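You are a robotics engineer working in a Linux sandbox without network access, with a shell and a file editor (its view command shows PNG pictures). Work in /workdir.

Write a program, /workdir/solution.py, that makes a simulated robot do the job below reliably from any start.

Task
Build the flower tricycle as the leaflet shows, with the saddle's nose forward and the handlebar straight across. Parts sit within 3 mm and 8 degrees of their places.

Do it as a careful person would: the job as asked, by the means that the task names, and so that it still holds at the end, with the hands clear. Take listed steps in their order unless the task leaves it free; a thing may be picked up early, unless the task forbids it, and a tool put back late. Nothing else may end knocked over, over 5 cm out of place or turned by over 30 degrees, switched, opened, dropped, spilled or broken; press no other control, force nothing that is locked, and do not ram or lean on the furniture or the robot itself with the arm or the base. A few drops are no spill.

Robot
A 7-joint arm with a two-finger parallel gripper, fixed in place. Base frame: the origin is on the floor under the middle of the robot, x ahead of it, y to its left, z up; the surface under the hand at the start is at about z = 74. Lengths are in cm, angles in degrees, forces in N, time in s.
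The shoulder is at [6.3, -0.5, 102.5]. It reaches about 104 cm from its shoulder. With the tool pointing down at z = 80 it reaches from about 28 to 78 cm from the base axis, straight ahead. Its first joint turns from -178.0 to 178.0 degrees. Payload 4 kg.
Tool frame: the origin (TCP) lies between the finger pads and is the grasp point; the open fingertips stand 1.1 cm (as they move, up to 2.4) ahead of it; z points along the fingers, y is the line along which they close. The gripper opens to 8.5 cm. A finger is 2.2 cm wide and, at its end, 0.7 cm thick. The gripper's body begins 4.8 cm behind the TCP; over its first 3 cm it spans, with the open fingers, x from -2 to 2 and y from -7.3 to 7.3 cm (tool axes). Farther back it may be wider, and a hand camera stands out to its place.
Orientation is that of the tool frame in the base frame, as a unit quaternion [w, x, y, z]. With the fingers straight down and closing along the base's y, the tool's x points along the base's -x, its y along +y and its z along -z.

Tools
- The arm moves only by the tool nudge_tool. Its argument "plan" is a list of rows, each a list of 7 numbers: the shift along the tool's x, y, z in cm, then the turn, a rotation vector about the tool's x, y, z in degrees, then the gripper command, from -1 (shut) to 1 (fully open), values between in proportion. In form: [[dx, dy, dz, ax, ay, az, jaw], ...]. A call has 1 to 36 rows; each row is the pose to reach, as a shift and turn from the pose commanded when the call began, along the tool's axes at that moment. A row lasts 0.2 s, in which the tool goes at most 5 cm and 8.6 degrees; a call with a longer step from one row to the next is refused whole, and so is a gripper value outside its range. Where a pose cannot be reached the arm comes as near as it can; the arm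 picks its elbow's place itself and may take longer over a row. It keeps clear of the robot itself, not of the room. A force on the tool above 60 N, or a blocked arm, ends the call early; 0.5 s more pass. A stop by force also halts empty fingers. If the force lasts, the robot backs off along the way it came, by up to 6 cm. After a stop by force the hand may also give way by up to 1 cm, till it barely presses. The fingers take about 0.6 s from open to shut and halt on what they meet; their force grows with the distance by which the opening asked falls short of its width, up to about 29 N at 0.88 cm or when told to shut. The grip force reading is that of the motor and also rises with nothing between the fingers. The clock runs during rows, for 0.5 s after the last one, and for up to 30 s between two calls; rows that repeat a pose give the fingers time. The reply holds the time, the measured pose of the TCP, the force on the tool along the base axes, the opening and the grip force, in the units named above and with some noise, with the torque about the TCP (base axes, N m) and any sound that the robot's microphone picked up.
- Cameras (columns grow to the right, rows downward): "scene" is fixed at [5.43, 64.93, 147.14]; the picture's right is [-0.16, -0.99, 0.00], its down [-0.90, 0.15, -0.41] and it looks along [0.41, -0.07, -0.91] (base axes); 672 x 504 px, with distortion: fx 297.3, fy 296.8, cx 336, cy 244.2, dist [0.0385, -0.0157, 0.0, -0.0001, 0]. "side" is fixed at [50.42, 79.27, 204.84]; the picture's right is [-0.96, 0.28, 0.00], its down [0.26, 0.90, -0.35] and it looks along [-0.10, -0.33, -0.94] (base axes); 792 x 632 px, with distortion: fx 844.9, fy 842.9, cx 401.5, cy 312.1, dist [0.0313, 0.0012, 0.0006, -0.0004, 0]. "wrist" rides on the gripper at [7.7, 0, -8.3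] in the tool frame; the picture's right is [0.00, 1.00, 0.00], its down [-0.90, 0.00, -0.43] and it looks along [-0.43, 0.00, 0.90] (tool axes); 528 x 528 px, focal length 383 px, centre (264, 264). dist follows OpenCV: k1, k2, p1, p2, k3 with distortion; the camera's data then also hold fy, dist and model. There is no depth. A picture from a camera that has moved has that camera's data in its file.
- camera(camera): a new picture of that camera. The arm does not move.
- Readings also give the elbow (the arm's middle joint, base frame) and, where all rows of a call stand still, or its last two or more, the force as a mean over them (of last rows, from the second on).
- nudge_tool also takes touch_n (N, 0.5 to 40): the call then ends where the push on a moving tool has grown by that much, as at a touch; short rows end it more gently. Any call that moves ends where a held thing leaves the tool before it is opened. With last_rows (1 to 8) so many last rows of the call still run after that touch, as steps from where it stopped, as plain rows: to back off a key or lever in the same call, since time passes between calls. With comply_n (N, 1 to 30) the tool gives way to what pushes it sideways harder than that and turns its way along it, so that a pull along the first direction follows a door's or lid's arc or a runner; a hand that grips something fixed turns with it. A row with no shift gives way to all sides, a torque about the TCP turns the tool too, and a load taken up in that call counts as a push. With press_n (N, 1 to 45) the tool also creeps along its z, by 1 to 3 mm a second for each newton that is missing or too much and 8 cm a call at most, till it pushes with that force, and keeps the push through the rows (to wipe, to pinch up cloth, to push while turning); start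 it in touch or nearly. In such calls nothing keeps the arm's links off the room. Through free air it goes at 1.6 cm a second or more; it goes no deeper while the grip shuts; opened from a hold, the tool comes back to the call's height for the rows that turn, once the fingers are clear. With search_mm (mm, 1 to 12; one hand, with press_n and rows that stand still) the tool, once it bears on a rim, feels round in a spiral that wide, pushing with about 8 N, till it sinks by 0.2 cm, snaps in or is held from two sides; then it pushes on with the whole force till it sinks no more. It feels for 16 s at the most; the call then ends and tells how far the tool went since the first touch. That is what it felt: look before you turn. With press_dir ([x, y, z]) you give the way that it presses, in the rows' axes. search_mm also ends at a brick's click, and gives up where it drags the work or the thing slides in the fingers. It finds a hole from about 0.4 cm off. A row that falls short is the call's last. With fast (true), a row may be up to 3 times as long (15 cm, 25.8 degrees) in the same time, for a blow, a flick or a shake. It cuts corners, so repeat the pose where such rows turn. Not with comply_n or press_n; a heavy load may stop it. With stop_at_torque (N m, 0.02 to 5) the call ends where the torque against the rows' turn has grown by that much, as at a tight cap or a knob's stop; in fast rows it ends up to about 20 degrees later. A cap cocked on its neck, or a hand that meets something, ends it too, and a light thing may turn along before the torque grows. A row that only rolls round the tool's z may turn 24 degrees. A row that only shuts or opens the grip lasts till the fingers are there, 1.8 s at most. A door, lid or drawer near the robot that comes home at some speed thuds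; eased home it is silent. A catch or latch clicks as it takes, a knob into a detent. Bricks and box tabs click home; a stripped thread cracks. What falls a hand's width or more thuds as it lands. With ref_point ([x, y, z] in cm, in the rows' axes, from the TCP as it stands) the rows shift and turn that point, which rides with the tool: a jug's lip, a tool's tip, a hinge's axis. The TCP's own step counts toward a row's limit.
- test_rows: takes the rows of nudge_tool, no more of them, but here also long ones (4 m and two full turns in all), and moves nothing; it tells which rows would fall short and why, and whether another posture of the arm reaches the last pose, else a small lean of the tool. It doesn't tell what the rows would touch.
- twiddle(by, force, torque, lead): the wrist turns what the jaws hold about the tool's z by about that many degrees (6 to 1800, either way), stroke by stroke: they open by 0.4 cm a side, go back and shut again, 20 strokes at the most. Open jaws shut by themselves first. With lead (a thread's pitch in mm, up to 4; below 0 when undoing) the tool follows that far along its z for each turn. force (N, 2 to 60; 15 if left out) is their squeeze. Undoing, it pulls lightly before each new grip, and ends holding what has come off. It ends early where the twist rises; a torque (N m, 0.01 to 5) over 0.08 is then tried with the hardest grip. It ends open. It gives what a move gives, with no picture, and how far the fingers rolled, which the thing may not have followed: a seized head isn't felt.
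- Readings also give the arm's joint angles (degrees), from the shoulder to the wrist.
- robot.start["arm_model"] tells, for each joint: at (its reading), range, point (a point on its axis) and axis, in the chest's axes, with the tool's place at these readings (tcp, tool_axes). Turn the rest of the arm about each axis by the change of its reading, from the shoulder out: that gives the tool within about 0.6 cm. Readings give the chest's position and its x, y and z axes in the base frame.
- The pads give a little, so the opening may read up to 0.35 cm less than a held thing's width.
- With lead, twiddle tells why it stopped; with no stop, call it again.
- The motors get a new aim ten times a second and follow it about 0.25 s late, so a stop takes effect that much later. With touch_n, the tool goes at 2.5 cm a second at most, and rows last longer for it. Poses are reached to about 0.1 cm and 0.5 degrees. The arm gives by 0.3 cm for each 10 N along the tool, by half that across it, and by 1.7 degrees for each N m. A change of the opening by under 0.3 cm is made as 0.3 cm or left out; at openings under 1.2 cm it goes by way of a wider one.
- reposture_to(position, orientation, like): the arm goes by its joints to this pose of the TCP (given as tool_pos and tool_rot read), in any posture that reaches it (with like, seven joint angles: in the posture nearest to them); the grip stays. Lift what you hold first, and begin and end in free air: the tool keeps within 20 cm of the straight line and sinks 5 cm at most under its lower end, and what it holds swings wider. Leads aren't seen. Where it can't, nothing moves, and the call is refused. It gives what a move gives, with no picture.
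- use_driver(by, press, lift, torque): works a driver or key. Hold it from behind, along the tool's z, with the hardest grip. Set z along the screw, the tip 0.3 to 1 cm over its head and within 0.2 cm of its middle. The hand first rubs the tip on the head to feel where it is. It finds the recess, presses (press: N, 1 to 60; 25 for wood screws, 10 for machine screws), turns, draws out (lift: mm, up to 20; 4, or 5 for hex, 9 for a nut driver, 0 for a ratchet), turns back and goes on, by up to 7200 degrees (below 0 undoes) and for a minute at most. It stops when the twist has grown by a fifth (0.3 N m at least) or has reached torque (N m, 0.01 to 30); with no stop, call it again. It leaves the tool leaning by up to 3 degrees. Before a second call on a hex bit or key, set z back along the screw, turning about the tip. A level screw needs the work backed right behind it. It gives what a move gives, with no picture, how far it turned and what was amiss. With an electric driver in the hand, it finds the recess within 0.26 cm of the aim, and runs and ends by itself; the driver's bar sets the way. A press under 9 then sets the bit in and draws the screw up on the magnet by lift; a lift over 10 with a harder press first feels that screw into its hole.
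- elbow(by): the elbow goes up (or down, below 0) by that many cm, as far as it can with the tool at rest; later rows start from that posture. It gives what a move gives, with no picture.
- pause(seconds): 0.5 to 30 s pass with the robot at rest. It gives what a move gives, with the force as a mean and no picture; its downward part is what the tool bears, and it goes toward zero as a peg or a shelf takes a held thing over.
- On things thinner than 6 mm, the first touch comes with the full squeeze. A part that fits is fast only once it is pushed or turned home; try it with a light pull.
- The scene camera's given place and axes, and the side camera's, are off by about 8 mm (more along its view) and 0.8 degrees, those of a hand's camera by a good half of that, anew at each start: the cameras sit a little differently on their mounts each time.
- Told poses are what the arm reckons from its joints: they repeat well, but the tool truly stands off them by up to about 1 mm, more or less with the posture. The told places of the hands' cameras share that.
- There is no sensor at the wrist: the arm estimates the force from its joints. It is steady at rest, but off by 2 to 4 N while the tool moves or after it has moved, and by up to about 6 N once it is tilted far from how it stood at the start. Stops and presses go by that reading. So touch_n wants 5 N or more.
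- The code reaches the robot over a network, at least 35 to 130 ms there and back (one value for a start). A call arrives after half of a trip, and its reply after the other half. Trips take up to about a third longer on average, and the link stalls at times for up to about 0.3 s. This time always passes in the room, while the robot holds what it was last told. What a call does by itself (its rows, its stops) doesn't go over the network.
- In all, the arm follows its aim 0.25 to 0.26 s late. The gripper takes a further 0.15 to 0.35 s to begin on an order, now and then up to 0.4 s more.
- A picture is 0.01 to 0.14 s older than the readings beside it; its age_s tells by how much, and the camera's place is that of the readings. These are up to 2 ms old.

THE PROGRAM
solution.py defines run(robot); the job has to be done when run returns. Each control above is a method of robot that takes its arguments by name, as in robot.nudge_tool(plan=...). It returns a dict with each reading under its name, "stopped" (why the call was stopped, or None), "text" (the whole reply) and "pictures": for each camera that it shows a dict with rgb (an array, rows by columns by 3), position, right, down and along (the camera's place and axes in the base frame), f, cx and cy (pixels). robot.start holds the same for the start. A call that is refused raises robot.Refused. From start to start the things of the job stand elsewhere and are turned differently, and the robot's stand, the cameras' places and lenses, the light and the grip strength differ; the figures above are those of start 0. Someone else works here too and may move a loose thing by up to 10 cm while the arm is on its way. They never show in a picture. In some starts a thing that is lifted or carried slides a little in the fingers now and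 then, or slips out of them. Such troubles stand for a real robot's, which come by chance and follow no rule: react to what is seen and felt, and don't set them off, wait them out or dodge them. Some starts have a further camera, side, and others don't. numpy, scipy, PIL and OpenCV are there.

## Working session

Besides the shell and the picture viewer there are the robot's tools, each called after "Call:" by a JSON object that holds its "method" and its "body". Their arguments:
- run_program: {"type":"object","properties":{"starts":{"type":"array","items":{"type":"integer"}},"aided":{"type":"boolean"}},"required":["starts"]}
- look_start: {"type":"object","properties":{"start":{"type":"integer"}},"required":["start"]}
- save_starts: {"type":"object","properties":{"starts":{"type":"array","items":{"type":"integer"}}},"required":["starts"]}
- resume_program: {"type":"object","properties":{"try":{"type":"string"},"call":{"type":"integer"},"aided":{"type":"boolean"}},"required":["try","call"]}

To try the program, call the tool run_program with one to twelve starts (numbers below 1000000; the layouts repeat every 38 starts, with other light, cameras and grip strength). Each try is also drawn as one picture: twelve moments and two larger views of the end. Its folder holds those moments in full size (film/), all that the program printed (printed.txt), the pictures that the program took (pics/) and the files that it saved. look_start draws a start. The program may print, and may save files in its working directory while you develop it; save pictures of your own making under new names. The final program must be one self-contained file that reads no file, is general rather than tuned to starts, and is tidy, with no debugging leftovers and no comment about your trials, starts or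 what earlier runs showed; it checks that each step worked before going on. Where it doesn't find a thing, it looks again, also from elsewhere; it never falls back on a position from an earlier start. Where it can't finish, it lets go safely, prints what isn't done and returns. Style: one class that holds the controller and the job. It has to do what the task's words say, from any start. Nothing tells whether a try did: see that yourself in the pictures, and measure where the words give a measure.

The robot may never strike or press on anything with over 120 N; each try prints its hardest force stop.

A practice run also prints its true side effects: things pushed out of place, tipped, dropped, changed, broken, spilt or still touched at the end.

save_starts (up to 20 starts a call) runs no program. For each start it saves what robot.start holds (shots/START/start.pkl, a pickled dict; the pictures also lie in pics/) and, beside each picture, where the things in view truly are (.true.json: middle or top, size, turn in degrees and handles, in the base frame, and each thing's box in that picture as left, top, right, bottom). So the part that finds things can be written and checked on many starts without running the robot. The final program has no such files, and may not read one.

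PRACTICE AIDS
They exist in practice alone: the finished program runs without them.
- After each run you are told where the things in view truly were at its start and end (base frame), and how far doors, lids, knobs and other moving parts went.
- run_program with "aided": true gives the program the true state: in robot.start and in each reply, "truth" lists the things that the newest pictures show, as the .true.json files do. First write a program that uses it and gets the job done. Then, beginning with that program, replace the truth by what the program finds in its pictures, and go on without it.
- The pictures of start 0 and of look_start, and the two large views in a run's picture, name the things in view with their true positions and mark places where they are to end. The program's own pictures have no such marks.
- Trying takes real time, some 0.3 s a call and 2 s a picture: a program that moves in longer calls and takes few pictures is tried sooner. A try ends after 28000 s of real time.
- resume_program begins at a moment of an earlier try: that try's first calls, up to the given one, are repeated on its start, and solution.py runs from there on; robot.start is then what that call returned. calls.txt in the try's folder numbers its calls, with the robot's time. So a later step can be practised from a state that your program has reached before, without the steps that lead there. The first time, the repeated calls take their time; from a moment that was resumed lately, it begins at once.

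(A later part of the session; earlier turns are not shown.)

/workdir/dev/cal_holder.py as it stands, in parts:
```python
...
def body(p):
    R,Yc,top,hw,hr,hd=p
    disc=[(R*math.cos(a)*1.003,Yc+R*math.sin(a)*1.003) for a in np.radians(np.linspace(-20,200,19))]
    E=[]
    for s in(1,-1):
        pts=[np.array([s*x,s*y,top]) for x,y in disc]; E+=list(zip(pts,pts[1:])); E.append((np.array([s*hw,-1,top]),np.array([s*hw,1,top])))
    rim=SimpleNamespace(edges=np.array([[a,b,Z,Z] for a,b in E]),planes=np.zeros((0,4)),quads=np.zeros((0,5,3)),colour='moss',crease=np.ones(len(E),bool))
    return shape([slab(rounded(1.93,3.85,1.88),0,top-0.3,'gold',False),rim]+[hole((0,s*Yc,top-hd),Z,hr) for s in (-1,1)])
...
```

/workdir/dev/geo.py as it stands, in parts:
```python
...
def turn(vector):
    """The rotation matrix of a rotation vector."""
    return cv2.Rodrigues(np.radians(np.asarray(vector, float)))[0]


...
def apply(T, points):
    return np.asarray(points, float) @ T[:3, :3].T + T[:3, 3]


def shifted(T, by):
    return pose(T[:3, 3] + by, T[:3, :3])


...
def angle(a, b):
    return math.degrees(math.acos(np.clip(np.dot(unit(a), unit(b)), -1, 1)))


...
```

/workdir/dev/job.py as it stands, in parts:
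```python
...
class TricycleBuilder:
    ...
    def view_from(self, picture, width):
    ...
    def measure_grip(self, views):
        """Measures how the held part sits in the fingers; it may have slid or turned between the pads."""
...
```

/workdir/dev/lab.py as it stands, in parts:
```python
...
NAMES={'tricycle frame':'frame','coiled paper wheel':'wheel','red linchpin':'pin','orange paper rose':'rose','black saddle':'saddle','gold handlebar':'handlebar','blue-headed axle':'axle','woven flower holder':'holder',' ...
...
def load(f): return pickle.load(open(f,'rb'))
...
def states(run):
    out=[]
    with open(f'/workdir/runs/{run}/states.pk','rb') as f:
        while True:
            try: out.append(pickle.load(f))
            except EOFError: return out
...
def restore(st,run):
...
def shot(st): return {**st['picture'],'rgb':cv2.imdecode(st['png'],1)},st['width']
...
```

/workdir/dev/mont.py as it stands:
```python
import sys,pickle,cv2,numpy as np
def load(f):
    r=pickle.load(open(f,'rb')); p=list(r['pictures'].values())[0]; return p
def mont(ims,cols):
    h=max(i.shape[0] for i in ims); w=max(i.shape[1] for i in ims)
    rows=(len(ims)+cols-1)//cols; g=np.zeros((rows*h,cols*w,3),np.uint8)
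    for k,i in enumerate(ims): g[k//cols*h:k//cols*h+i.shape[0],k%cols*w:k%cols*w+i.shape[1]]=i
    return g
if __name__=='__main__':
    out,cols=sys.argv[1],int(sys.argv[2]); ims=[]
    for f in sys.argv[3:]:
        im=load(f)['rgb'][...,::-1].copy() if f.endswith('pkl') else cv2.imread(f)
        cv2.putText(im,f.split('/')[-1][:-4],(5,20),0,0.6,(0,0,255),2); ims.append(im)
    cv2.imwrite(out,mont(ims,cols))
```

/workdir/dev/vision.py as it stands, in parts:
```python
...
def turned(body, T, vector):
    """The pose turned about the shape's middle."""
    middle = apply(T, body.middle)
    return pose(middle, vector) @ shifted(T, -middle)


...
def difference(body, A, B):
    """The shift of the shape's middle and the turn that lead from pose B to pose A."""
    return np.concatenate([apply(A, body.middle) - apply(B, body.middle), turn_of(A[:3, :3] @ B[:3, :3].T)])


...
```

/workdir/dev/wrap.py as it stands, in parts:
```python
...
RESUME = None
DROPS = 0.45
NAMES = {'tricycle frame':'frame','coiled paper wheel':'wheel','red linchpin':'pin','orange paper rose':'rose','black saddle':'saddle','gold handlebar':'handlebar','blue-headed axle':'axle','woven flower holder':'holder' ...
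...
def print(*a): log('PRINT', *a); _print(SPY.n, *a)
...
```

```bash
cd /workdir; cat dev/models.py; cat dev/lab.py dev/S dev/L dev/t15.py dev/v.py dev/resume.py dev/make.sh
```

```text
# ---------------------------------------------------------------- the kit (each part's z is along its peg or axis)

def peg(length, radius, tip, colour, drawn=True):
    return lathe([(-length, tip), (-length + 1.9 * (radius - tip), radius), (0, radius)], colour, drawn=drawn)


def knob(low, high, radius, below, above, colour, **placing):
    """A cylinder with rounded edges."""
    return lathe([(low, radius - below), (low + 0.3 * below, radius - 0.3 * below), (low + below, radius),
                  (high - above, radius), (high - 0.3 * above, radius - 0.3 * above), (high, radius - above)],
                 colour, **placing)


REAR, FRONT, SEAT, HEAD = (-8.81, 0, 6.13), (8.72, 0, 6.02), (-2.0, 0, 10.8), (2.8, 0, 13.0)
BOARD, PLATFORM, PEG_Y, PIN_Y, HUB_Y, EYE_Y = 1.4, 7.9, 1.95, 7.61, 5.47, 2.6
SPINS = [pose(rotation=Z * spin) for spin in range(0, 360, 15)]
HOLDER_TOP, BLOCK_TOP, RACK_PITCH, RACK_AXIS, REST_AXIS = 3.4, 2.42, 6.5, 5.1, 2.1


def frame_pieces():
    rear, front = np.array(REAR), np.array(FRONT)
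    fork = np.array([HEAD[0], 0, 9.26])
    pieces = [slab(rounded(13.97, 6.75, 2.15), 0, BOARD, 'walnut'),
              lathe([(-8.6, 0.33), (-8.2, 0.5), (8.2, 0.5), (8.6, 0.33)], 'wood', rear, Y),
              rod(rear - 3.86 * Y, rear + 3.86 * Y, 0.77, 'gold'), rod((REAR[0], 0, BOARD), rear, 0.5, 'gold'),
              box((REAR[0] - 2, REAR[0] + 2), (-3.5, 3.5), (PLATFORM - 0.3, PLATFORM), 'pale'),
              rod((SEAT[0], 0, BOARD), SEAT, 0.68, 'gold'), hole(SEAT, Z, 0.365),
              rod((HEAD[0], 0, 8.7), HEAD, 0.68, 'gold'), hole(HEAD, Z, 0.365),
              rod(rear, (SEAT[0], 0, 6.2), 0.5, 'gold'), rod((SEAT[0], 0, 6.2), (HEAD[0], 0, 9.64), 0.5, 'gold'),
              rod(fork - 2.6 * Y, fork + 2.6 * Y, 0.47, 'gold'),
              rod(front - 1.7 * Y, front - EYE_Y * Y, 1.12, 'gold', 24),
              rod(front + 1.7 * Y, front + 3.15 * Y, 1.12, 'gold', 24)]
    for side in (-1, 1):
        stud = np.array([REAR[0], side * PEG_Y, PLATFORM])
        pieces += [rod(stud, stud + Z, 0.32, 'wood'), hole(rear + [0, side * PIN_Y, 0.48], Z, 0.2),
                   rod(fork + side * 2.155 * Y, front + [-0.7, side * 2.155, 0.4], 0.395, 'gold'),
                   box(FRONT[0] + side * 2.81 + np.array([-0.45, 0.45]), (-1.36, 1.36), (BOARD, 2.0), 'walnut')]
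    return pieces


def saddle_pieces():
    def outline(inset):
        arcs = [((1.9, 0.28), 0.27, 0, 71.5), ((-1.115, 0.68), 0.845, 71.5, 180),
                ((-1.115, -0.68), 0.845, 180, 288.5), ((1.9, -0.28), 0.27, 288.5, 360)]
        return [np.array(centre) + (radius - inset) * heading(a)[:2]
                for centre, radius, first, last in arcs for a in np.linspace(first, last, 5)]
    seat = [[(*p, z) for p in outline(inset)] for z, inset in [(0.65, 0.13), (0.78, 0), (1.62, 0), (1.76, 0.13)]]
    return [peg(2.0, 0.346, 0.22, 'wood'), lathe([(0, 0.605), (0.65, 0.605)], 'gold'), loft(seat, 'black')]


def wheel_pieces():
    rim = lathe([(-0.69, 4.38), (-0.57, 4.49), (0.57, 4.49), (0.69, 4.38)], 'brown', count=48)
    faces = [lathe([(0.6, 3.76), (0.73, 3.76)], 'white', axis=side * Z, count=32) for side in (-1, 1)]
    return [rim, *faces, lathe([(-1.59, 1.0), (1.59, 1.0)], 'wood'), hole(1.59 * Z, Z, 0.56), hole(-1.59 * Z, -Z, 0.56)]


def holder_pieces():
    weave = slab(rounded(2.08, 4.0, 2.03), 0, 3.15, 'gold')
    weave.crease[:] = False
    return [weave, slab(rounded(1.83, 3.8, 1.82), 3.05, HOLDER_TOP, 'moss'),
            *[hole((0, side * PEG_Y, HOLDER_TOP), Z, 0.37) for side in (-1, 1)]]


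def rack_pieces():
    pieces = [box((-4.5, 4.5), (-9, 9), (0, 0.6), 'wood')]
    for k in (-1, 0, 1):
        pieces += [box((-3.3, 3.3), k * RACK_PITCH + side * np.array([0.78, 1.3]), (0.6, 2.0), 'wood', False)
                   for side in (-1, 1)]
    return pieces


def rest_pieces():
    """The axle's rest; the axle lies along x with the inner face of its head at x = 1.15."""
    pieces = [box((-4, 4), (-2, 2), (0, 0.3), 'wood'), box((1.8, 2.5), (-1.6, 1.6), (0.3, 1.1), 'wood', False),
              box((-2.95, -2.25), (-1.6, 1.6), (0.3, 1.6), 'wood', False)]
    return pieces + [box((x, x + 0.6), (side * 0.55, side * 1.05), (0.3, 2.2), 'wood', False)
                     for x in (-0.05, -3.55) for side in (-1, 1)]


def leaflet_pieces():
    """The leaflet leans back along its y."""
    sheet = [[(-21, y, z), (21, y, z), (21, y + 0.2, z), (-21, y + 0.2, z)] for y, z in [(-9.65, 0), (3.8, 26.5)]]
    prop = [[(-15, a, z), (15, a, z), (15, b, z), (-15, b, z)] for a, b, z in [(-8, 9.65, 0), (0.5, 1.0, 19)]]
    return [loft(sheet, 'print'), loft(prop, 'white', False)]


def finger_shape(opening):
    """What the hand's camera sees of the fingers."""
    boxes = hand_boxes(opening, opening)[:FINGER_BOXES // 2]
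    return shape([box(xs, side * np.maximum(ys, opening / 2), zs, 'black', False)
                  for xs, ys, zs in boxes.transpose(0, 2, 1) for side in (-1, 1)])


def strip_shape(opening):
    """The light strips on the edges of the finger pads, on which the hand's camera is checked."""
    tip = fingertip(opening)
    return shape([box((1.1, 1.11), side * (opening / 2 + np.array([0.19, 0.7])), (tip - 3.76, tip - 0.33), 'any')
                  for side in (-1, 1)])


def surface_of(body, spacing):
    """Points spread over the outside of a shape, with their normals and colours; each stands for spacing squared."""
    chance = np.random.default_rng(0)
    points, normals, colours = [], [], []
    for piece in body.pieces:
        if not len(piece.quads):
            continue
        a, b, c, d, normal = piece.quads.transpose(1, 0, 2)
        ends = np.cumsum(np.linalg.norm(np.cross(d - a, c - b), axis=1) / 2) / spacing ** 2
        k = np.searchsorted(ends, np.arange(0.5, ends[-1]))
        order = np.arange(len(k))[:, None] + chance.integers(1000)
        u, v = order * 0.7548777 % 1, order * 0.5698403 % 1
        first, second = (np.linalg.norm(e[k], axis=1, keepdims=True) + 1e-6 for e in (b - a, d - c))
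        v = (np.sqrt(first ** 2 + v * (second ** 2 - first ** 2) + 1e-12) - first + 1e-6 * v) / (second - first + 1e-6)
        v = np.clip(np.where(np.abs(second - first) < 1e-3, order * 0.5698403 % 1, v), 0, 1)
        points.append((a[k] + u * (b - a)[k]) * (1 - v) + (c[k] + u * (d - c)[k]) * v)
        normals.append(normal[k])
        colours += [piece.colour] * len(k)
    points, normals = np.vstack(points), np.vstack(normals)
    depth = np.maximum.reduceat((points + 0.01 * normals) @ body.planes[:, :3].T - body.planes[:, 3], body.firsts, axis=1)
    outside = depth.min(1) > 0
    return SimpleNamespace(points=points[outside], normals=normals[outside], colours=np.array(colours)[outside],
                           area=spacing ** 2)


def rest_pose(body, up, height=None, yaws=range(0, 360, 15), handy=False):
    """A way to lie on a level top at z = 0: the direction in the shape that points up, and its origin's height.

    Where the shape's z isn't upright, its peg points along x. Parts are put aside only in handy rests."""
    up = unit(up)
    rotation = axes_from(up, -Z if abs(up[2]) < 0.99 else X).T
    lowest = (body.corners @ up).min()
    return SimpleNamespace(pose=pose(Z * (-lowest if height is None else height), rotation), up=up, yaws=yaws, handy=handy)


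def leaning(way, degrees):
    return np.asarray(way) * math.sin(math.radians(degrees)) + Z * math.cos(math.radians(degrees))


def flat_grip(middle, closing, width, across, sizes, cost=0.0, floors=()):
    """A grip on two opposite faces; the patch is what the pads should cover, across and along them.

    Floors are faces of the part that the fingertips stay over: (the pose in which the face is on top, its height)."""
    grid = np.linspace(-1, 1, 5)
    patch = [a * sizes[0] * np.asarray(across) + b * sizes[1] * np.cross(closing, across) for a in grid for b in grid]
    return SimpleNamespace(middle=np.array(middle, float), closing=np.array(closing, float), width=width,
                           patch=np.array(patch), cost=cost, floors=floors)


def rod_grips(middle, axis, width, half_length, cost=0.0, floors=()):
    """The grips from all sides on a round piece."""
    return [flat_grip(middle, turn(axis * spin) @ X, width, axis, (half_length, 0), cost, floors) for spin in range(0, 180, 15)]


def describe_handling(kit):
    """Adds the key colours and their area, the rests, the grips, and the turns that leave each part the same."""
    half, once, side = range(0, 180, 15), [0], heading(71.5)
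    flanks = [-side, -side * [1, -1, 1]]
    spins, halves, flips = SPINS, SPINS[::12], (np.eye(4), pose(rotation=X * 180))
    handling = {
        'leaflet': (['print'], 500, [dict(up=Z)], [], []),
        'frame': (['walnut'], 250, [dict(up=Z)],
                  [flat_grip(np.subtract(top, 1.3 * Z), Y, 1.36, Z, (1.0, 0), k) for k, top in enumerate((SEAT, HEAD))], []),
        'block': (['wood'], 250, [dict(up=Z, yaws=half)], [], []),
        'rack': (['wood'], 70, [dict(up=Z, yaws=half)], [], []),
        'rest': (['wood'], 16, [dict(up=Z)], [], []),
        'wheel': (['brown', 'white'], 20,
                  [dict(up=X, height=RACK_AXIS, yaws=half), dict(up=X, yaws=half, handy=True), dict(up=Z, yaws=once),
                   dict(up=leaning(X, 15), yaws=range(0, 360, 30))],
                  [flat_grip(radius * heading(a), Z, 1.46, heading(a), (0.9, 0.8), cost)
                   for a in range(0, 360, 15) for radius, cost in ((2.55, 0), (3.25, 1.5))]
                  + [g for flip in flips for g in rod_grips(1.25 * flip[:3, 2], Z, 2.0, 0.3, 4, [(flip, 0.73)])],
                  [flip @ spin for flip in flips for spin in spins]),
        'pin': (['red'], 2.5,
                [dict(up=X, handy=True), dict(up=Z, height=BLOCK_TOP, yaws=once), dict(up=Z, yaws=once),
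                 dict(up=-Z, yaws=once)],
                [*rod_grips(1.55 * Z, Z, 1.58, 0.43), flat_grip(0.3 * Z, Z, 3.99, X, (0.15, 0.15), 4)], spins),
        'axle': (['blue'], 3.4, [dict(up=X, height=REST_AXIS), dict(up=leaning(X, 83), handy=True), dict(up=-Z, yaws=once)],
                 rod_grips(1.05 * Z, Z, 1.99, 0.5), spins),
        'holder': (['moss', 'gold'], 26,
                   [dict(up=Z, yaws=half, handy=True), dict(up=X), dict(up=-Z, yaws=half)],
                   [flat_grip(2.3 * Z, X, 4.1, Y, (0.8, 0.9)), flat_grip(1.1 * Z, X, 4.1, Y, (0.8, 0.9), 1),
                    flat_grip(1.7 * Z, Y, 7.85, X, (0.1, 1.0), 4)], halves),
        'rose': (['rose', 'stem'], 9.5,
                 [dict(up=Z, yaws=once), dict(up=Z, height=BLOCK_TOP, yaws=once), dict(up=-Z, yaws=once),
                  dict(up=leaning(X, 64), handy=True), dict(up=leaning(X, 85), handy=True)],
                 rod_grips(1.5 * Z, Z, 3.45, 0.55), spins),
        'saddle': (['black'], 6.5,
                   [dict(up=Z, height=BLOCK_TOP), dict(up=-Z), dict(up=X, handy=True), dict(up=-X)]
                   + [dict(up=heading(corner)) for corner in (-32, 32)]
                   + [dict(up=leaning(flank, tilt), handy=tilt == 90) for flank in flanks for tilt in (90, 72)],
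                   [flat_grip((0.105, 0, 1.2), X, 4.13, Y, (0.28, 0.42)),
                    flat_grip((-1.115, 0, 1.2), Y, 3.05, X, (0, 0.42), 1),
                    *[flat_grip((0.12, k * 0.29, 1.2), heading(-k * 17.7), 4.28, Z, (0.42, 0), 1.5) for k in (-1, 1)],
                    *[flat_grip((*at, 1.2), Z, 1.11, X, (0.3, 0.3), 3) for at in [(1.5, 0), (-1.2, 1), (-1.2, -1)]]],
                   [np.eye(4)]),
        'handlebar': (['gold'], 9,
                      [dict(up=Z, height=BLOCK_TOP, yaws=half), dict(up=X, handy=True)],
                      [flat_grip(3.1 * Z, X, 1.18, Y, (0.8, 0.5)), *rod_grips(1.4 * Z, Z, 1.19, 0.8, 3)], halves)}
    for kind, (keys, area, rests, grips, alike) in handling.items():
        body = kit[kind]
        body.keys, body.key_area, body.grips, body.alike = keys, area, grips, alike or [np.eye(4)]
        body.is_part, body.round, body.soft = bool(alike), len(alike) > 2, kind in ('holder', 'rose')
        body.rests = [rest_pose(body, **rest) for rest in rests]


def make_kit():
    caps = [knob(3.16, 4.38, 0.72, 0.1, 0.25, 'white', at=3.39 * Z, axis=side * Y) for side in (-1, 1)]
    kit = {
        'frame': frame_pieces(), 'wheel': wheel_pieces(), 'saddle': saddle_pieces(), 'rack': rack_pieces(),
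        'rest': rest_pieces(), 'leaflet': leaflet_pieces(),
        'pin': [peg(1.7, 0.175, 0.06, 'brass'), lathe([(0, 0.405), (0.71, 0.405)], 'red'),
                knob(0.71, 2.29, 0.79, 0.41, 0.31, 'red')],
        'axle': [peg(5.2, 0.503, 0.27, 'wood'), knob(0, 1.87, 0.995, 0.4, 0.3, 'blue')],
        'rose': [peg(2.0, 0.335, 0.19, 'stem'), lathe([(0, 0.6), (0.4, 1.12)], 'stem'),
                 lathe([(0.4, 1.05), (0.6, 1.3), (0.95, 1.57), (1.99, 1.78), (2.4, 0.85)], 'rose')],
        'holder': holder_pieces(),
        'handlebar': [peg(2.0, 0.346, 0.22, 'wood'), rod((0, 0, 0), 3.39 * Z, 0.595, 'gold'),
                      rod((0, -3.16, 3.39), (0, 3.16, 3.39), 0.585, 'gold'), *caps],
        'block': [box((-10, 10), (-7, 7), (0, BLOCK_TOP), 'wood')]}
    kit = {kind: shape(pieces) for kind, pieces in kit.items()}
    for body in kit.values():
        body.skin = surface_of(body, body.radius / 14)
        body.cloud = np.vstack([surface_of(body, max(0.3, body.radius / 30)).points, body.corners])
    describe_handling(kit)
    return kit


def make_slot(name, kind, place, axis, way, stroke):
    """A part's seat on the frame, the way that it goes in, and how far."""
    return SimpleNamespace(name=name, kind=kind, seat=pose(place, axes_from(axis, X)), way=np.array(way, float),
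                           upright=bool(way[2] < -0.5), stroke=stroke, part=None, misses=0)


def make_steps():
    """The leaflet's steps in their order."""
    rear, front, sides = np.array(REAR), np.array(FRONT), (('left', 1), ('right', -1))
    return [*[make_slot(f'{name} rear wheel', 'wheel', rear + side * HUB_Y * Y, Y, -side * Y, 4.7) for name, side in sides],
            *[make_slot(f'{name} linchpin', 'pin', rear + [0, side * PIN_Y, 0.5], Z, -Z, 1.7) for name, side in sides],
            make_slot('front wheel', 'wheel', (FRONT[0], 0, BOARD + 4.49), Y, -Z, 2.3),
            make_slot('front axle', 'axle', front - EYE_Y * Y, -Y, Y, 5.2),
            make_slot('flower holder', 'holder', (REAR[0], 0, PLATFORM), Z, -Z, 1.0),
            *[make_slot(f'{name} rose', 'rose', (REAR[0], side * PEG_Y, PLATFORM + HOLDER_TOP), Z, -Z, 2.0)
              for name, side in sides],
            make_slot('saddle', 'saddle', SEAT, Z, -Z, 2.0), make_slot('handlebar', 'handlebar', HEAD, Z, -Z, 2.0)]
import pickle,sys,glob,os,time
for _f in ['geo','kin','models','palette','vision','plan','job']:
    if os.path.exists(f'/workdir/dev/{_f}.py'): exec(compile(open(f'/workdir/dev/{_f}.py').read(),_f+'.py','exec'))
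sys.path.insert(0,'/workdir/dev')
from mont import mont
from scipy.optimize import least_squares
np.set_printoptions(precision=3,suppress=True,linewidth=160)
KIT=make_kit()
SETS=[0,1,10,12,13,14,16,18,19,25,28]
NAMES={'tricycle frame':'frame','coiled paper wheel':'wheel','red linchpin':'pin','orange paper rose':'rose','black saddle':'saddle','gold handlebar':'handlebar','blue-headed axle':'axle','woven flower holder':'holder','axle rest':'rest','wheel stand':'rack','leaflet':'leaflet','pin block':'block'}
def true_pose(t):
    k=NAMES[t['name']]; c=np.array(t['centre']); y=t['yaw']; b=KIT[k]
    if k in('frame','rack','block','holder','leaflet'): return k,pose([c[0],c[1],74],Z*y)
    if k=='rest': return k,pose([c[0],c[1],74],Z*(y-90))
    R=turn(Z*y)@turn(X*t['tilt'])
    if k=='saddle' and t['tilt']: return k,None
    if k=='rose' and t['tilt'] not in (0,180): return k,None
    return k,pose(c-R@b.middle,R)
def start_of(s): return pickle.load(open(f'/workdir/shots/{s}/start.pkl','rb'))
def told_mount(s):
    st=start_of(s); return pose([7.7,0,-8.3],(inverse(tool_of(st))@camera_pose(st['pictures']['wrist']))[:3,:3])
def load(f): return pickle.load(open(f,'rb'))
def draw(v,items,scale=2,crop=None,step=2.5,name=None,others=()):
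    im=v.rgb[...,::-1]; x0=y0=0
    if crop is not None:
        c=pixels_of(v,apply(items[0][1],items[0][0].middle)); x0,y0=[int(np.clip(k-crop/2,0,528-crop)) for k in c]; im=im[y0:y0+crop,x0:x0+crop]
    im=cv2.resize(np.ascontiguousarray(im),None,fx=scale,fy=scale,interpolation=cv2.INTER_CUBIC)
    for body,T in items:
        e,o,P,_=outline_of(body,apply(inverse(T),v.camera[:3,3]),step/v.focal); P=apply(T,P)
        P=P[(P-v.camera[:3,3])@v.camera[:3,2]>1]
        if len(P): P=P[unblocked(v,P,others,0.06)]
        for u in (pixels_of(v,P)-[x0,y0]+0.5)*scale-0.5:
            if abs(u).max()<4000: cv2.circle(im,(int(u[0]*16),int(u[1]*16)),10,(255,0,255),-1,cv2.LINE_AA,4)
    if name: cv2.putText(im,name,(5,20),0,0.6,(0,0,255),2)
    return im
def load_set(s,D=np.eye(4),pat='*'):
    fs=sorted(glob.glob(f'/workdir/data/v{s}/{pat}.pkl')); rs=[load(f) for f in fs]
    al=[load(f) for f in sorted(glob.glob(f'/workdir/data/v{s}/s*.pkl'))]
    tone=np.median(np.concatenate([table_tones(r['pictures']['wrist']['rgb']) for r in al]),0); M=told_mount(s); out=[]
    dl=np.mean([r['pictures']['wrist']['position']-apply(tool_of(r['last']),[7.7,0,-8.3]) for r in al],0)
    for f,r in zip(fs,rs):
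        v=view_of(r['pictures']['wrist'],tone); v.told=shifted(v.camera,-dl); v.tool=v.told@inverse(M); v.camera=v.told@D; v.opening=r['last']['width']
        v.blockers=[(finger_shape(v.opening),v.tool)]; v.free=cover(v,v.blockers); v.name=f'{s}:'+f.split('/')[-1][:-4]; v.truth=[true_pose(t) for t in r['truth']]; v.raw=r['truth']; v.tone=tone; out.append(v)
    return out
def states(run):
    out=[]
    with open(f'/workdir/runs/{run}/states.pk','rb') as f:
        while True:
            try: out.append(pickle.load(f))
            except EOFError: return out
_B={}
def restore(st,run):
    s=int(run.split('start')[1])%38
    if s not in _B: _B[s]=TricycleBuilder(SimpleNamespace(start=start_of(s)))
    b=_B[s]
    for k,v in st.items():
        if k not in('n','things','held','slots','truth','picture','png'): setattr(b,k,v)
    b.things=[SimpleNamespace(body=b.kit[t['kind']],**{'doubtful':False,**t}) for t in st['things']]
    b.held=None if st['held'] is None else b.things[st['held']]
    for sl,i in zip(b.slots,st['slots']): sl.part=None if i is None else b.things[i]
    return b
def shot(st): return {**st['picture'],'rgb':cv2.imdecode(st['png'],1)},st['width']
def at(run,n,back=1):
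    S=[s for s in states(run) if s['n']<=n][-back:]; V=[restore(s,run).view_from(*shot(s)) for s in S]; return restore(S[-1],run),V,S[-1]['truth']
def scene(b,v,**k):
    return draw(v,[(t.body,v.tool@t.grip if t is b.held else t.pose) for t in b.things if not t.lost],**k)
def scene(b,v,**k):
    w=SimpleNamespace(**{**vars(v),'blockers':v.blockers[:1]})
    return draw(w,[(t.body,v.tool@t.grip if t is b.held else t.pose) for t in b.things if not t.lost],**k)
#!/bin/sh
# S run : plans, troubles and pushes
grep -E "PLAN|DROP|EXAMINED|SHOVE|MOUNTED|PRINT|REFUSED|END|touch_n': 8|press_n|heard|Error|stopped" /workdir/runs/$1/log.txt | awk -v a=${2:-0} '$1>=a' | sed 's/  */ /g' | cut -d' ' -f1,3- | cut -c1-${3:-260}
#!/bin/sh
# L run from to : compact log
grep -v PICTURE /workdir/runs/$1/log.txt | awk -v a=${2:-0} -v b=${3:-99999} '$1>=a && $1<=b' | sed 's/ e\[[^]]*\]//; s/  */ /g' | cut -d' ' -f1,3- | cut -c1-${4:-220}
# replays measure_grip over all carries of the given runs; prints old and new errors
exec(open('/workdir/dev/lab.py').read())
def E(b,p,v,tr):
    T=v.tool@p.grip; c=apply(T,p.body.middle); L=[t for t in tr if NAMES.get(t['name'])==p.kind]
    if not L: return None
    t=min(L,key=lambda t:np.linalg.norm(c-t['centre'])); return np.r_[v.tool[:3,:3].T@(c-t['centre']),angle(T[:3,2],Z)-t['tilt']]
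kinds=sys.argv[1].split(',')
for run in sys.argv[2:]:
    S=states(run); cur=None
    for st in S:
        if st['held'] is None: cur=None; continue
        if kinds!=['all'] and st['things'][st['held']]['kind'] not in kinds: continue
        b=restore(st,run); p=b.held; v=b.view_from(*shot(st))
        if p.kind=='holder': p.width=4.1
        if p.kind=='rose': p.width=3.45
        if cur is None or cur[0]!=st['held']: V=[]; print(run,p.kind)
        else: p.grip,p.first_grip=cur[1:]
        V=(V if len(V)<3 else [])+[v]; e0=E(b,p,v,st['truth']); old=p.grip; b.measure_grip(V); e1=E(b,p,v,st['truth']); cur=(st['held'],p.grip,p.first_grip)
        if e0 is not None: print('  ',st['n'],e0.round(2),'->',e1.round(2),'rot',difference(p.body,p.grip,old)[3:].round(1))
# python3 dev/v.py run n1 n2 ... : overlays
exec(open('/workdir/dev/lab.py').read())
run=sys.argv[1]; ims=[]
for n in sys.argv[2:]:
    b,V,tr=at(run,int(n)); ims.append(scene(b,V[-1],scale=1 if len(sys.argv)>6 else 1.4,name=n,step=5))
cols=2 if len(ims)<=4 else 3
while len(ims)%cols: ims.append(ims[0]*0)
cv2.imwrite('/tmp/v.png',np.vstack([np.hstack(ims[i:i+cols]) for i in range(0,len(ims),cols)]))
# python3 dev/resume.py run n : builds solution.py to go on from the last mark <= n
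import pickle,sys,base64,os,numpy as np
run,n=sys.argv[1],int(sys.argv[2]); M=[]
with open(f'/workdir/runs/{run}/marks.pk','rb') as f:
    while True:
        try: M.append(pickle.load(f))
        except EOFError: break
st=[m for m in M if m['n']<=n][-1]
s0=pickle.load(open(f"/workdir/shots/{int(run.split('start')[1])%38}/start.pkl",'rb')); p=s0['pictures']['wrist']; p['rgb']=p['rgb'][::8,::8]; s0['pictures']={'wrist':p}
w=open('/workdir/dev/wrap.py').read().replace('RESUME = None',f'RESUME = {base64.b64encode(pickle.dumps(st))!r}\nSTART = {base64.b64encode(pickle.dumps(s0))!r}')
open('/workdir/dev/wrap_r.py','w').write(w); os.system('sh /workdir/dev/make.sh wrap_r.py'); print('resume at call',st['n'])
cd /workdir/dev; cat geo.py kin.py models.py palette.py vision.py plan.py job.py ${1:-wrap.py} > ../solution.py; python3 -m py_compile ../solution.py; rm -rf ../__pycache__; wc -l ../solution.py
```

View /workdir/start0/pics/000_scene.png

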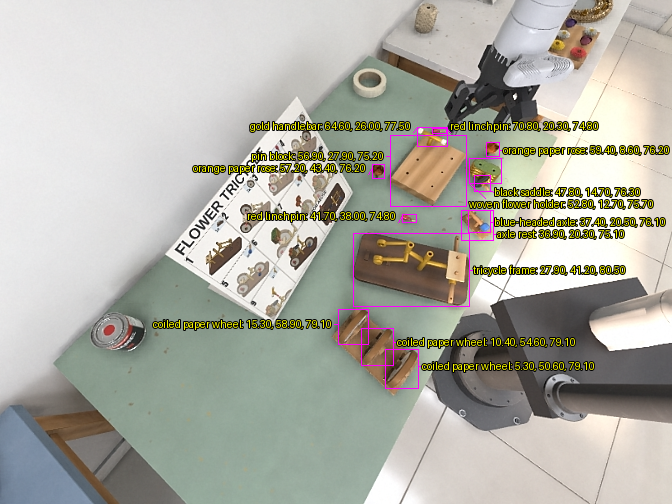

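```bash
cd /workdir; export OMP_NUM_THREADS=1 OPENBLAS_NUM_THREADS=1; sed -i 's/^DROPS = 0.45/DROPS = 0/' dev/wrap.py; cat dev/geo.py | sed -n 1,216p | grep -n "^def \|^import\|^from" ; sh dev/L 021_start5 44 70; rm -f /tmp/v.png; python3 dev/v.py 021_start5 55 58 60 62
```

```text
1:import contextlib
2:import functools
3:import itertools
4:import math
5:from types import SimpleNamespace
7:import cv2
8:import numpy as np
9:from scipy.optimize import least_squares
10:from scipy.spatial import ConvexHull, cKDTree
11:from scipy.spatial.transform import Rotation
16:def altered(record, **changes):
22:def unit(v):
27:def turn(vector):
32:def turn_of(matrix):
37:def pose(position=(0, 0, 0), rotation=None):
45:def inverse(T):
49:def apply(T, points):
53:def shifted(T, by):
57:def axes_from(z, x_hint):
63:def heading(degrees):
67:def bearing(v):
71:def angle(a, b):
75:def gap(A, B):
81:def between(A, B, share):
87:def loft(rings, colour, drawn=True):
110:def circle(count):
115:def lathe(profile, colour, at=(0, 0, 0), axis=Z, count=20, drawn=True):
122:def rod(a, b, radius, colour, count=16):
127:def slab(outline, low, high, colour, drawn=True):
131:def box(xs, ys, zs, colour, drawn=True):
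135:def rounded(half_x, half_y, radius, steps=6):
141:def hole(at, axis, radius, colour='hole', count=16):
150:def shape(pieces):
165:def squeezed(body, way, share):
173:def hidden(body, points, eye, skin=0.03):
190:def outline_of(body, eye, step):
210:def sample(image, pixels):
215:def inside(view, pixels, border=3):
44 nud 6 [42.08,52.34,90.1] F[0.1,0.1,-2.4] w 2.32 0.0 
45 locate frame 1 moved [-0.01,0.01,0.0,0.0,0.01,-0.01] err [-0.04,0.03,0.02] tilt 0/0
45 MOUNTED left rear wheel 1 True [0.03,-0.0,-0.01,0.17] err [-0.0,-0.05,0.04] tilt 90/90
45 PLAN right rear wheel to right rear wheel cost 3.0 w 1.46 8 -37 cpu 9
46 nud 2 [42.1,52.32,95.45] F[0.4,0.6,-1.8] w 2.32 0.2 
47 rep 0 [19.2,62.93,95.52] F[0.8,-1.1,-0.1] w 2.32 0.0 [76 47 1 53 -6 76 49]
48 nud 3 [19.19,62.92,95.51] F[0.6,-1.3,0.1] w 8.47 0.1 
49 locate wheel 1 moved [-0.04,0.01,-0.01,-0.05,0.08,0.15] err [0.03,0.08,0.0] tilt 90/90
50 nud 4 [22.56,65.02,87.25] F[0.3,-0.7,0.6] w 2.58 0.0 
51 locate wheel 2 moved [-0.03,-0.01,0.02,0.19,-0.29,-0.2] err [0.0,0.06,0.02] tilt 90/90
52 nud 11 {'touch_n': 9} [22.18,65.58,82.31] F[0.6,0.7,-0.6] w 2.58 0.0 
54 nud 3 [22.17,65.57,82.32] F[0.4,0.7,-0.5] w 1.41 34.0 
55 nud 5 [22.14,65.6,85.31] F[-1.0,-1.2,-1.3] w 1.41 34.4 
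56 nud 5 [22.17,65.48,100.64] F[0.0,0.7,-1.5] w 1.41 34.9 
57 rep 0 [24.63,47.13,100.0] F[-1.2,0.7,-0.7] w 1.41 34.2 [72 34 0 69 7 84 44]
58 locate frame 1 moved [0.04,0.03,-0.01,-0.01,-0.19,0.03] err [0.0,0.06,0.01] tilt 0/0
58 grip wheel [0.0,-0.06,0.0,-1.22,-0.0,0.27] err [-0.34,0.56,2.26] tilt 91/90
59 nud 9 [24.76,47.2,84.02] F[-1.2,1.3,-0.2] w 1.41 34.7 
60 locate frame 2 moved [0.0,0.01,0.01,0.05,0.03,0.05] err [0.0,0.07,0.01] tilt 0/0
60 grip wheel [-0.01,-0.01,-0.0,0.08,-0.03,0.09] err [-0.75,1.48,1.63] tilt 90/89
61 nud 3 [26.48,48.2,81.05] F[-2.5,-0.2,1.5] w 1.41 34.0 
62 locate frame 3 moved [-0.0,-0.0,0.0,-0.04,0.03,0.0] err [-0.0,0.07,0.01] tilt 0/0
62 grip wheel [-0.0,-0.01,-0.0,0.06,0.0,0.09] err [-0.84,1.45,1.66] tilt 90/89
63 nud 2 [26.48,48.19,81.05] F[-2.2,0.0,1.2] w 1.41 34.5 
64 nud 9 {'touch_n': 8} [28.2,49.16,81.05] F[-5.5,-0.3,2.2] w 1.41 34.3 
65 locate frame 1 moved [0.07,0.13,-0.01,-0.16,-0.05,0.04] err [-0.33,-0.2,0.01] tilt 0/0
65 grip wheel [0.01,0.02,0.0,-0.2,0.03,-0.27] err [-0.71,1.45,1.67] tilt 90/89
66 nud 12 {'touch_n': 8} [30.99,50.69,81.05] F[-5.7,-0.6,2.8] w 1.41 34.6 
67 locate frame 1 moved [3.03,0.32,-0.01,-0.17,-0.3,-11.12] err [0.7,-0.68,-0.0] tilt 0/0
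67 grip wheel [0.0,0.0,0.0,-0.03,-0.01,-0.03] err [-0.71,1.48,1.67] tilt 90/89
68 nud 8 [26.18,48.13,81.04] F[0.7,0.0,2.3] w 1.41 34.3 
68 PRINT right rear wheel: the frame or the grip is not as planned for
68 PLAN right rear wheel to table cost 4.2 w 1.46 7 8 cpu 41
69 nud 5 [26.28,48.12,98.37] F[-2.7,-0.5,-1.7] w 1.41 34.7 
70 rep 0 [20.83,41.46,100.62] F[0.0,0.8,-0.4] w 1.41 33.8 [ 65 25 -5 83 -1 79 143]
```

View /tmp/v.png

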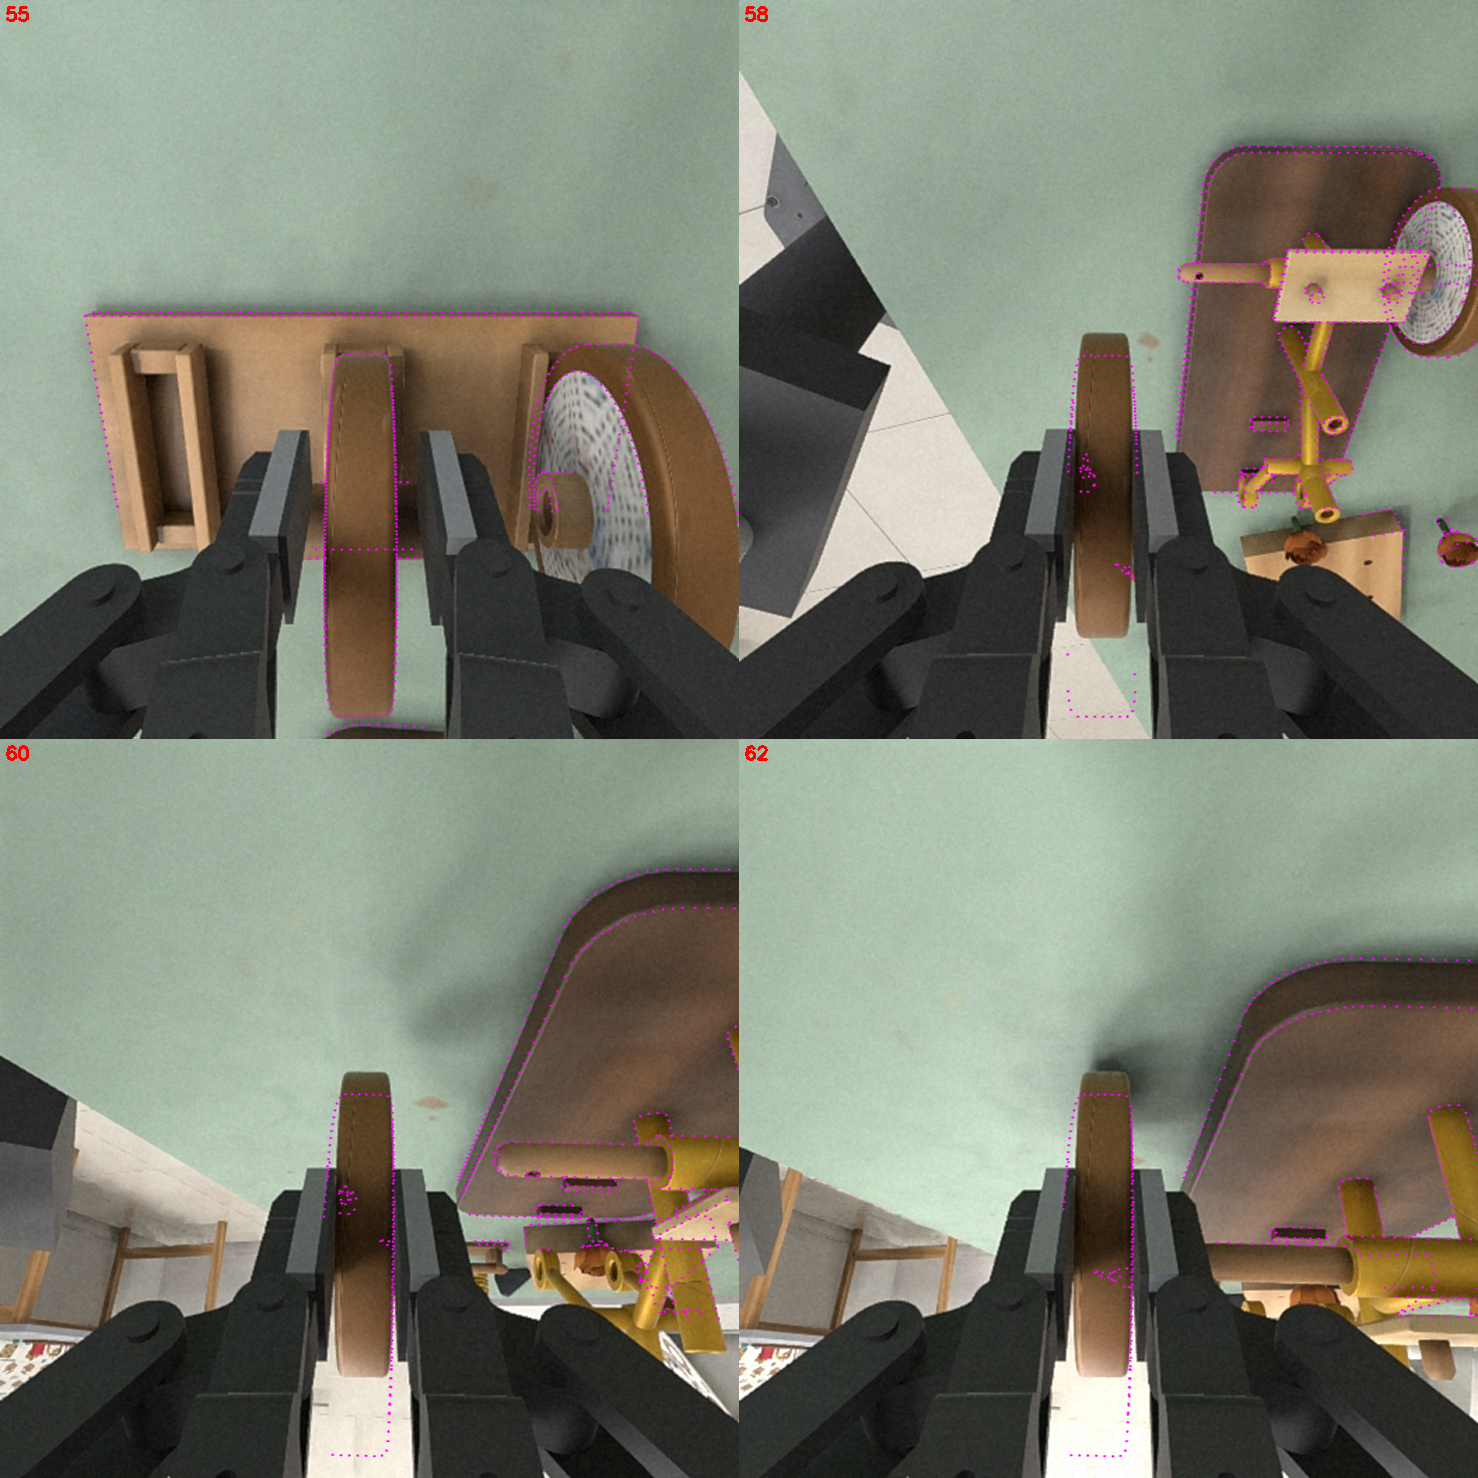

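```bash
cd /workdir; export OMP_NUM_THREADS=1 OPENBLAS_NUM_THREADS=1
cat > dev/mkgrips.py <<'E'
# collects in-hand pictures with a verified grip
exec(open('/workdir/dev/lab.py').read())
out=[]
for run in sys.argv[1:]:
    S=states(run)
    for st,nx in zip(S,S[1:]):
        if st['held'] is None or nx['held']!=st['held']: continue
        b=restore(st,run); p=b.held
        if p.kind=='frame': continue
        g=nx['things'][st['held']]['grip']; pic,w=shot(st); v=b.view_from(pic,w)
        c=apply(v.tool@g,p.body.middle); L=[t for t in st['truth'] if NAMES.get(t['name'])==p.kind]
        if not L: continue
        t=min(L,key=lambda t:np.linalg.norm(c-t['centre'])); e=np.linalg.norm(c-t['centre'])
        out.append(dict(run=run,st=st,good=g,err=e,kind=p.kind,centre=t['centre'],slid=difference(p.body,g,p.grip)))
pickle.dump(out,open('/tmp/grips.pk','wb'))
import collections
print(collections.Counter((o['kind'],o['err']<0.25) for o in out))
for o in out:
    if np.linalg.norm(o['slid'][:3])>0.2 or abs(o['slid'][4])>4 or o['err']>0.3: print(o['run'],o['st']['n'],o['kind'],o['slid'].round(2),'err %.2f'%o['err'])
E
python3 dev/mkgrips.py 019_start1 019_start13 019_start14 019_start19 019_start2 019_start33 021_start15 021_start5 021_start7 021_start4 2>&1 | tail -70
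```

```text
Counter({('wheel', np.True_): 98, ('pin', np.True_): 96, ('saddle', np.True_): 40, ('rose', np.True_): 34, ('axle', np.True_): 24, ('wheel', np.False_): 19, ('pin', np.False_): 18, ('holder', np.True_): 18, ('handlebar', np.True_): 18, ('rose', np.False_): 2})
019_start1 156 pin [ 0.63 -0.02  0.1   0.07 -2.53  0.59] err 0.32
019_start1 158 pin [-0.    0.02  0.   -0.09  0.15 -0.35] err 0.31
019_start1 160 pin [-0.   -0.02 -0.    0.08 -0.1   0.6 ] err 0.31
019_start14 148 pin [ 0.53 -0.01  0.01 -0.06 -1.91 -0.07] err 0.22
019_start2 170 pin [ 0.43  0.01  0.13 -0.03 -1.81 -0.26] err 0.09
019_start2 194 pin [ 0.   -0.01  0.01  0.43 -0.8   0.01] err 0.41
019_start2 196 pin [-0.   -0.    0.01 -0.03 -0.14 -0.1 ] err 0.33
019_start2 198 pin [-0.   -0.    0.    0.04 -0.28  0.03] err 0.34
019_start2 201 pin [ 0.03  0.01 -0.01 -0.5   0.43  0.09] err 0.43
021_start15 99 pin [ 0.38  0.01  0.14  0.01 -2.27 -0.39] err 0.30
021_start15 101 pin [ 0.   -0.02  0.    0.07  0.2   0.8 ] err 0.33
021_start15 103 pin [-0.    0.02  0.   -0.03  0.41 -1.  ] err 0.37
021_start15 165 pin [ 0.53  0.02  0.15 -0.07 -2.74 -0.74] err 0.33
021_start15 167 pin [ 0.   -0.02 -0.    0.07 -0.04  1.34] err 0.33
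021_start15 169 pin [ 0.    0.02 -0.   -0.05  0.19 -1.26] err 0.40
021_start5 58 wheel [ 0.   -0.06  0.   -1.22 -0.    0.27] err 2.35
021_start5 60 wheel [-0.01 -0.01 -0.    0.08 -0.03  0.09] err 2.33
021_start5 62 wheel [-0.   -0.01 -0.    0.06  0.    0.09] err 2.36
021_start5 65 wheel [ 0.01  0.02  0.   -0.2   0.03 -0.27] err 2.32
021_start5 67 wheel [ 0.    0.    0.   -0.03 -0.01 -0.03] err 2.34
021_start5 71 wheel [ 0.01 -0.01  0.   -0.11 -0.    0.31] err 2.46
021_start5 75 wheel [ 0.   -0.    0.    0.45 -0.03 -0.17] err 1.71
021_start5 79 wheel [-0.01 -0.   -0.    0.13  0.04  0.  ] err 1.51
021_start5 83 wheel [ 0.    0.01  0.    0.17 -0.01 -0.21] err 1.49
021_start5 87 wheel [ 0.    0.   -0.    0.11 -0.   -0.09] err 1.48
021_start5 89 wheel [ 0.   -0.01  0.    0.15 -0.07  0.12] err 1.49
021_start5 92 wheel [-0.    0.01 -0.   -0.1   0.08 -0.05] err 1.45
021_start5 94 wheel [ 0.   -0.01 -0.    0.13  0.    0.09] err 1.44
021_start5 96 wheel [ 0.   -0.    0.    0.05 -0.07  0.01] err 1.40
021_start5 99 wheel [-0.    0.01 -0.   -0.14  0.05 -0.1 ] err 1.46
021_start5 101 wheel [0. 0. 0. 0. 0. 0.] err 1.50
021_start5 105 wheel [0. 0. 0. 0. 0. 0.] err 2.50
021_start5 107 wheel [-0.   -0.01 -0.   -0.29 -0.   -0.56] err 2.51
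021_start5 109 wheel [ 0.    0.01  0.   -0.17 -0.01  0.07] err 2.55
021_start5 268 pin [ 0.5   0.02  0.16  0.02 -2.46 -0.5 ] err 0.21
021_start5 274 pin [-0.   -0.   -0.    0.01  0.07  0.09] err 0.33
021_start7 84 wheel [-0.01  0.01  0.27 -0.02 -0.39 -0.07] err 0.06
021_start4 82 wheel [-0.13 -0.03  1.39  0.53 -1.8   0.13] err 0.21
021_start4 174 pin [ 0.23 -0.04 -0.01  0.09 -1.9   1.29] err 0.21
```

```bash
cd /workdir; export OMP_NUM_THREADS=1 OPENBLAS_NUM_THREADS=1
cat > dev/t17.py <<'E'
# perturbs the grip prior and replays measure_grip
exec(open('/workdir/dev/lab.py').read())
G=[o for o in load('/tmp/grips.pk') if o['err']<0.25]
kinds=sys.argv[1].split(','); N=int(sys.argv[2]); rnd=np.random.default_rng(int(sys.argv[3]) if len(sys.argv)>3 else 1)
W={'wheel':2.6,'holder':1.5,'rose':1.0,'pin':0.8,'axle':1.0,'saddle':0.8,'handlebar':1.0}
for kind in (list(W) if kinds==['all'] else kinds):
    L=[o for o in G if o['kind']==kind]; L=[L[i] for i in rnd.permutation(len(L))[:N]]; R=[]; R0=[]; t0=time.time()
    for o in L:
        b=restore(o['st'],o['run']); p=b.held; v=b.view_from(*shot(o['st'])); good=o['good']
        if kind=='holder': p.width=4.1
        if kind=='rose': p.width=3.45
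        def key(g):  # error at the peg's tip or the hub
            d=difference(p.body,g,good); tip=np.array([0,0,p.body.corners[:,2].min()]) if kind!='wheel' else np.zeros(3)
            return np.linalg.norm(apply(g,tip)-apply(good,tip)), (angle(g[:3,2],good[:3,2]))
        p.grip=p.first_grip=good; b.measure_grip([v]); R0.append(key(p.grip)); ref=good; good=p.grip
        for k in range(3):
            a=rnd.normal(0,40); size=rnd.uniform(0.1,1)*W[kind]; s=turn(Y*a)@Z*size; rot=rnd.normal(0,5)
            p.grip=p.first_grip=shifted(turned(p.body,good,Y*rot),-s); b.measure_grip([v]); e=key(p.grip); R.append(e)
            if e[0]>0.15 and '-v' in sys.argv: print('   ',o['run'],o['st']['n'],s.round(2),round(rot),'->',difference(p.body,p.grip,good).round(2),np.round(e,2))
    R=np.array(R); R0=np.array(R0)
    print(kind,'still: tip',np.percentile(R0[:,0],[50,90,100]).round(2),'| slid: tip',np.percentile(R[:,0],[50,75,90,100]).round(2),'deg',np.percentile(R[:,1],[50,90,100]).round(1),'bad %d/%d'%((R[:,0]>0.2).sum(),len(R)),'t %.2f'%((time.time()-t0)/len(L)/4))
E
python3 dev/t17.py all 14
```

```text
wheel still: tip [0.01 0.02 0.02] | slid: tip [0.08 0.15 1.8  2.34] deg [0.1 1.1 1.4] bad 9/42 t 0.08
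holder still: tip [0.01 0.01 0.02] | slid: tip [0.03 0.05 0.08 0.17] deg [0.3 0.6 1.7] bad 0/42 t 0.08
rose still: tip [0.01 0.02 0.02] | slid: tip [0.12 0.19 0.31 0.69] deg [0.5 1.7 6.1] bad 9/42 t 0.07
pin still: tip [0.01 0.02 0.02] | slid: tip [0.15 0.2  0.29 0.38] deg [1.4 4.3 9.1] bad 10/42 t 0.05
axle still: tip [0.02 0.04 0.05] | slid: tip [0.14 0.22 0.35 0.49] deg [0.8 3.2 5.3] bad 14/42 t 0.05
saddle still: tip [0.02 0.04 0.04] | slid: tip [0.09 0.27 0.4  0.57] deg [0.8 4.7 5.8] bad 12/42 t 0.06
handlebar still: tip [0.01 0.01 0.02] | slid: tip [0.08 0.13 0.2  0.32] deg [0.3 1.3 2.2] bad 4/42 t 0.06
```

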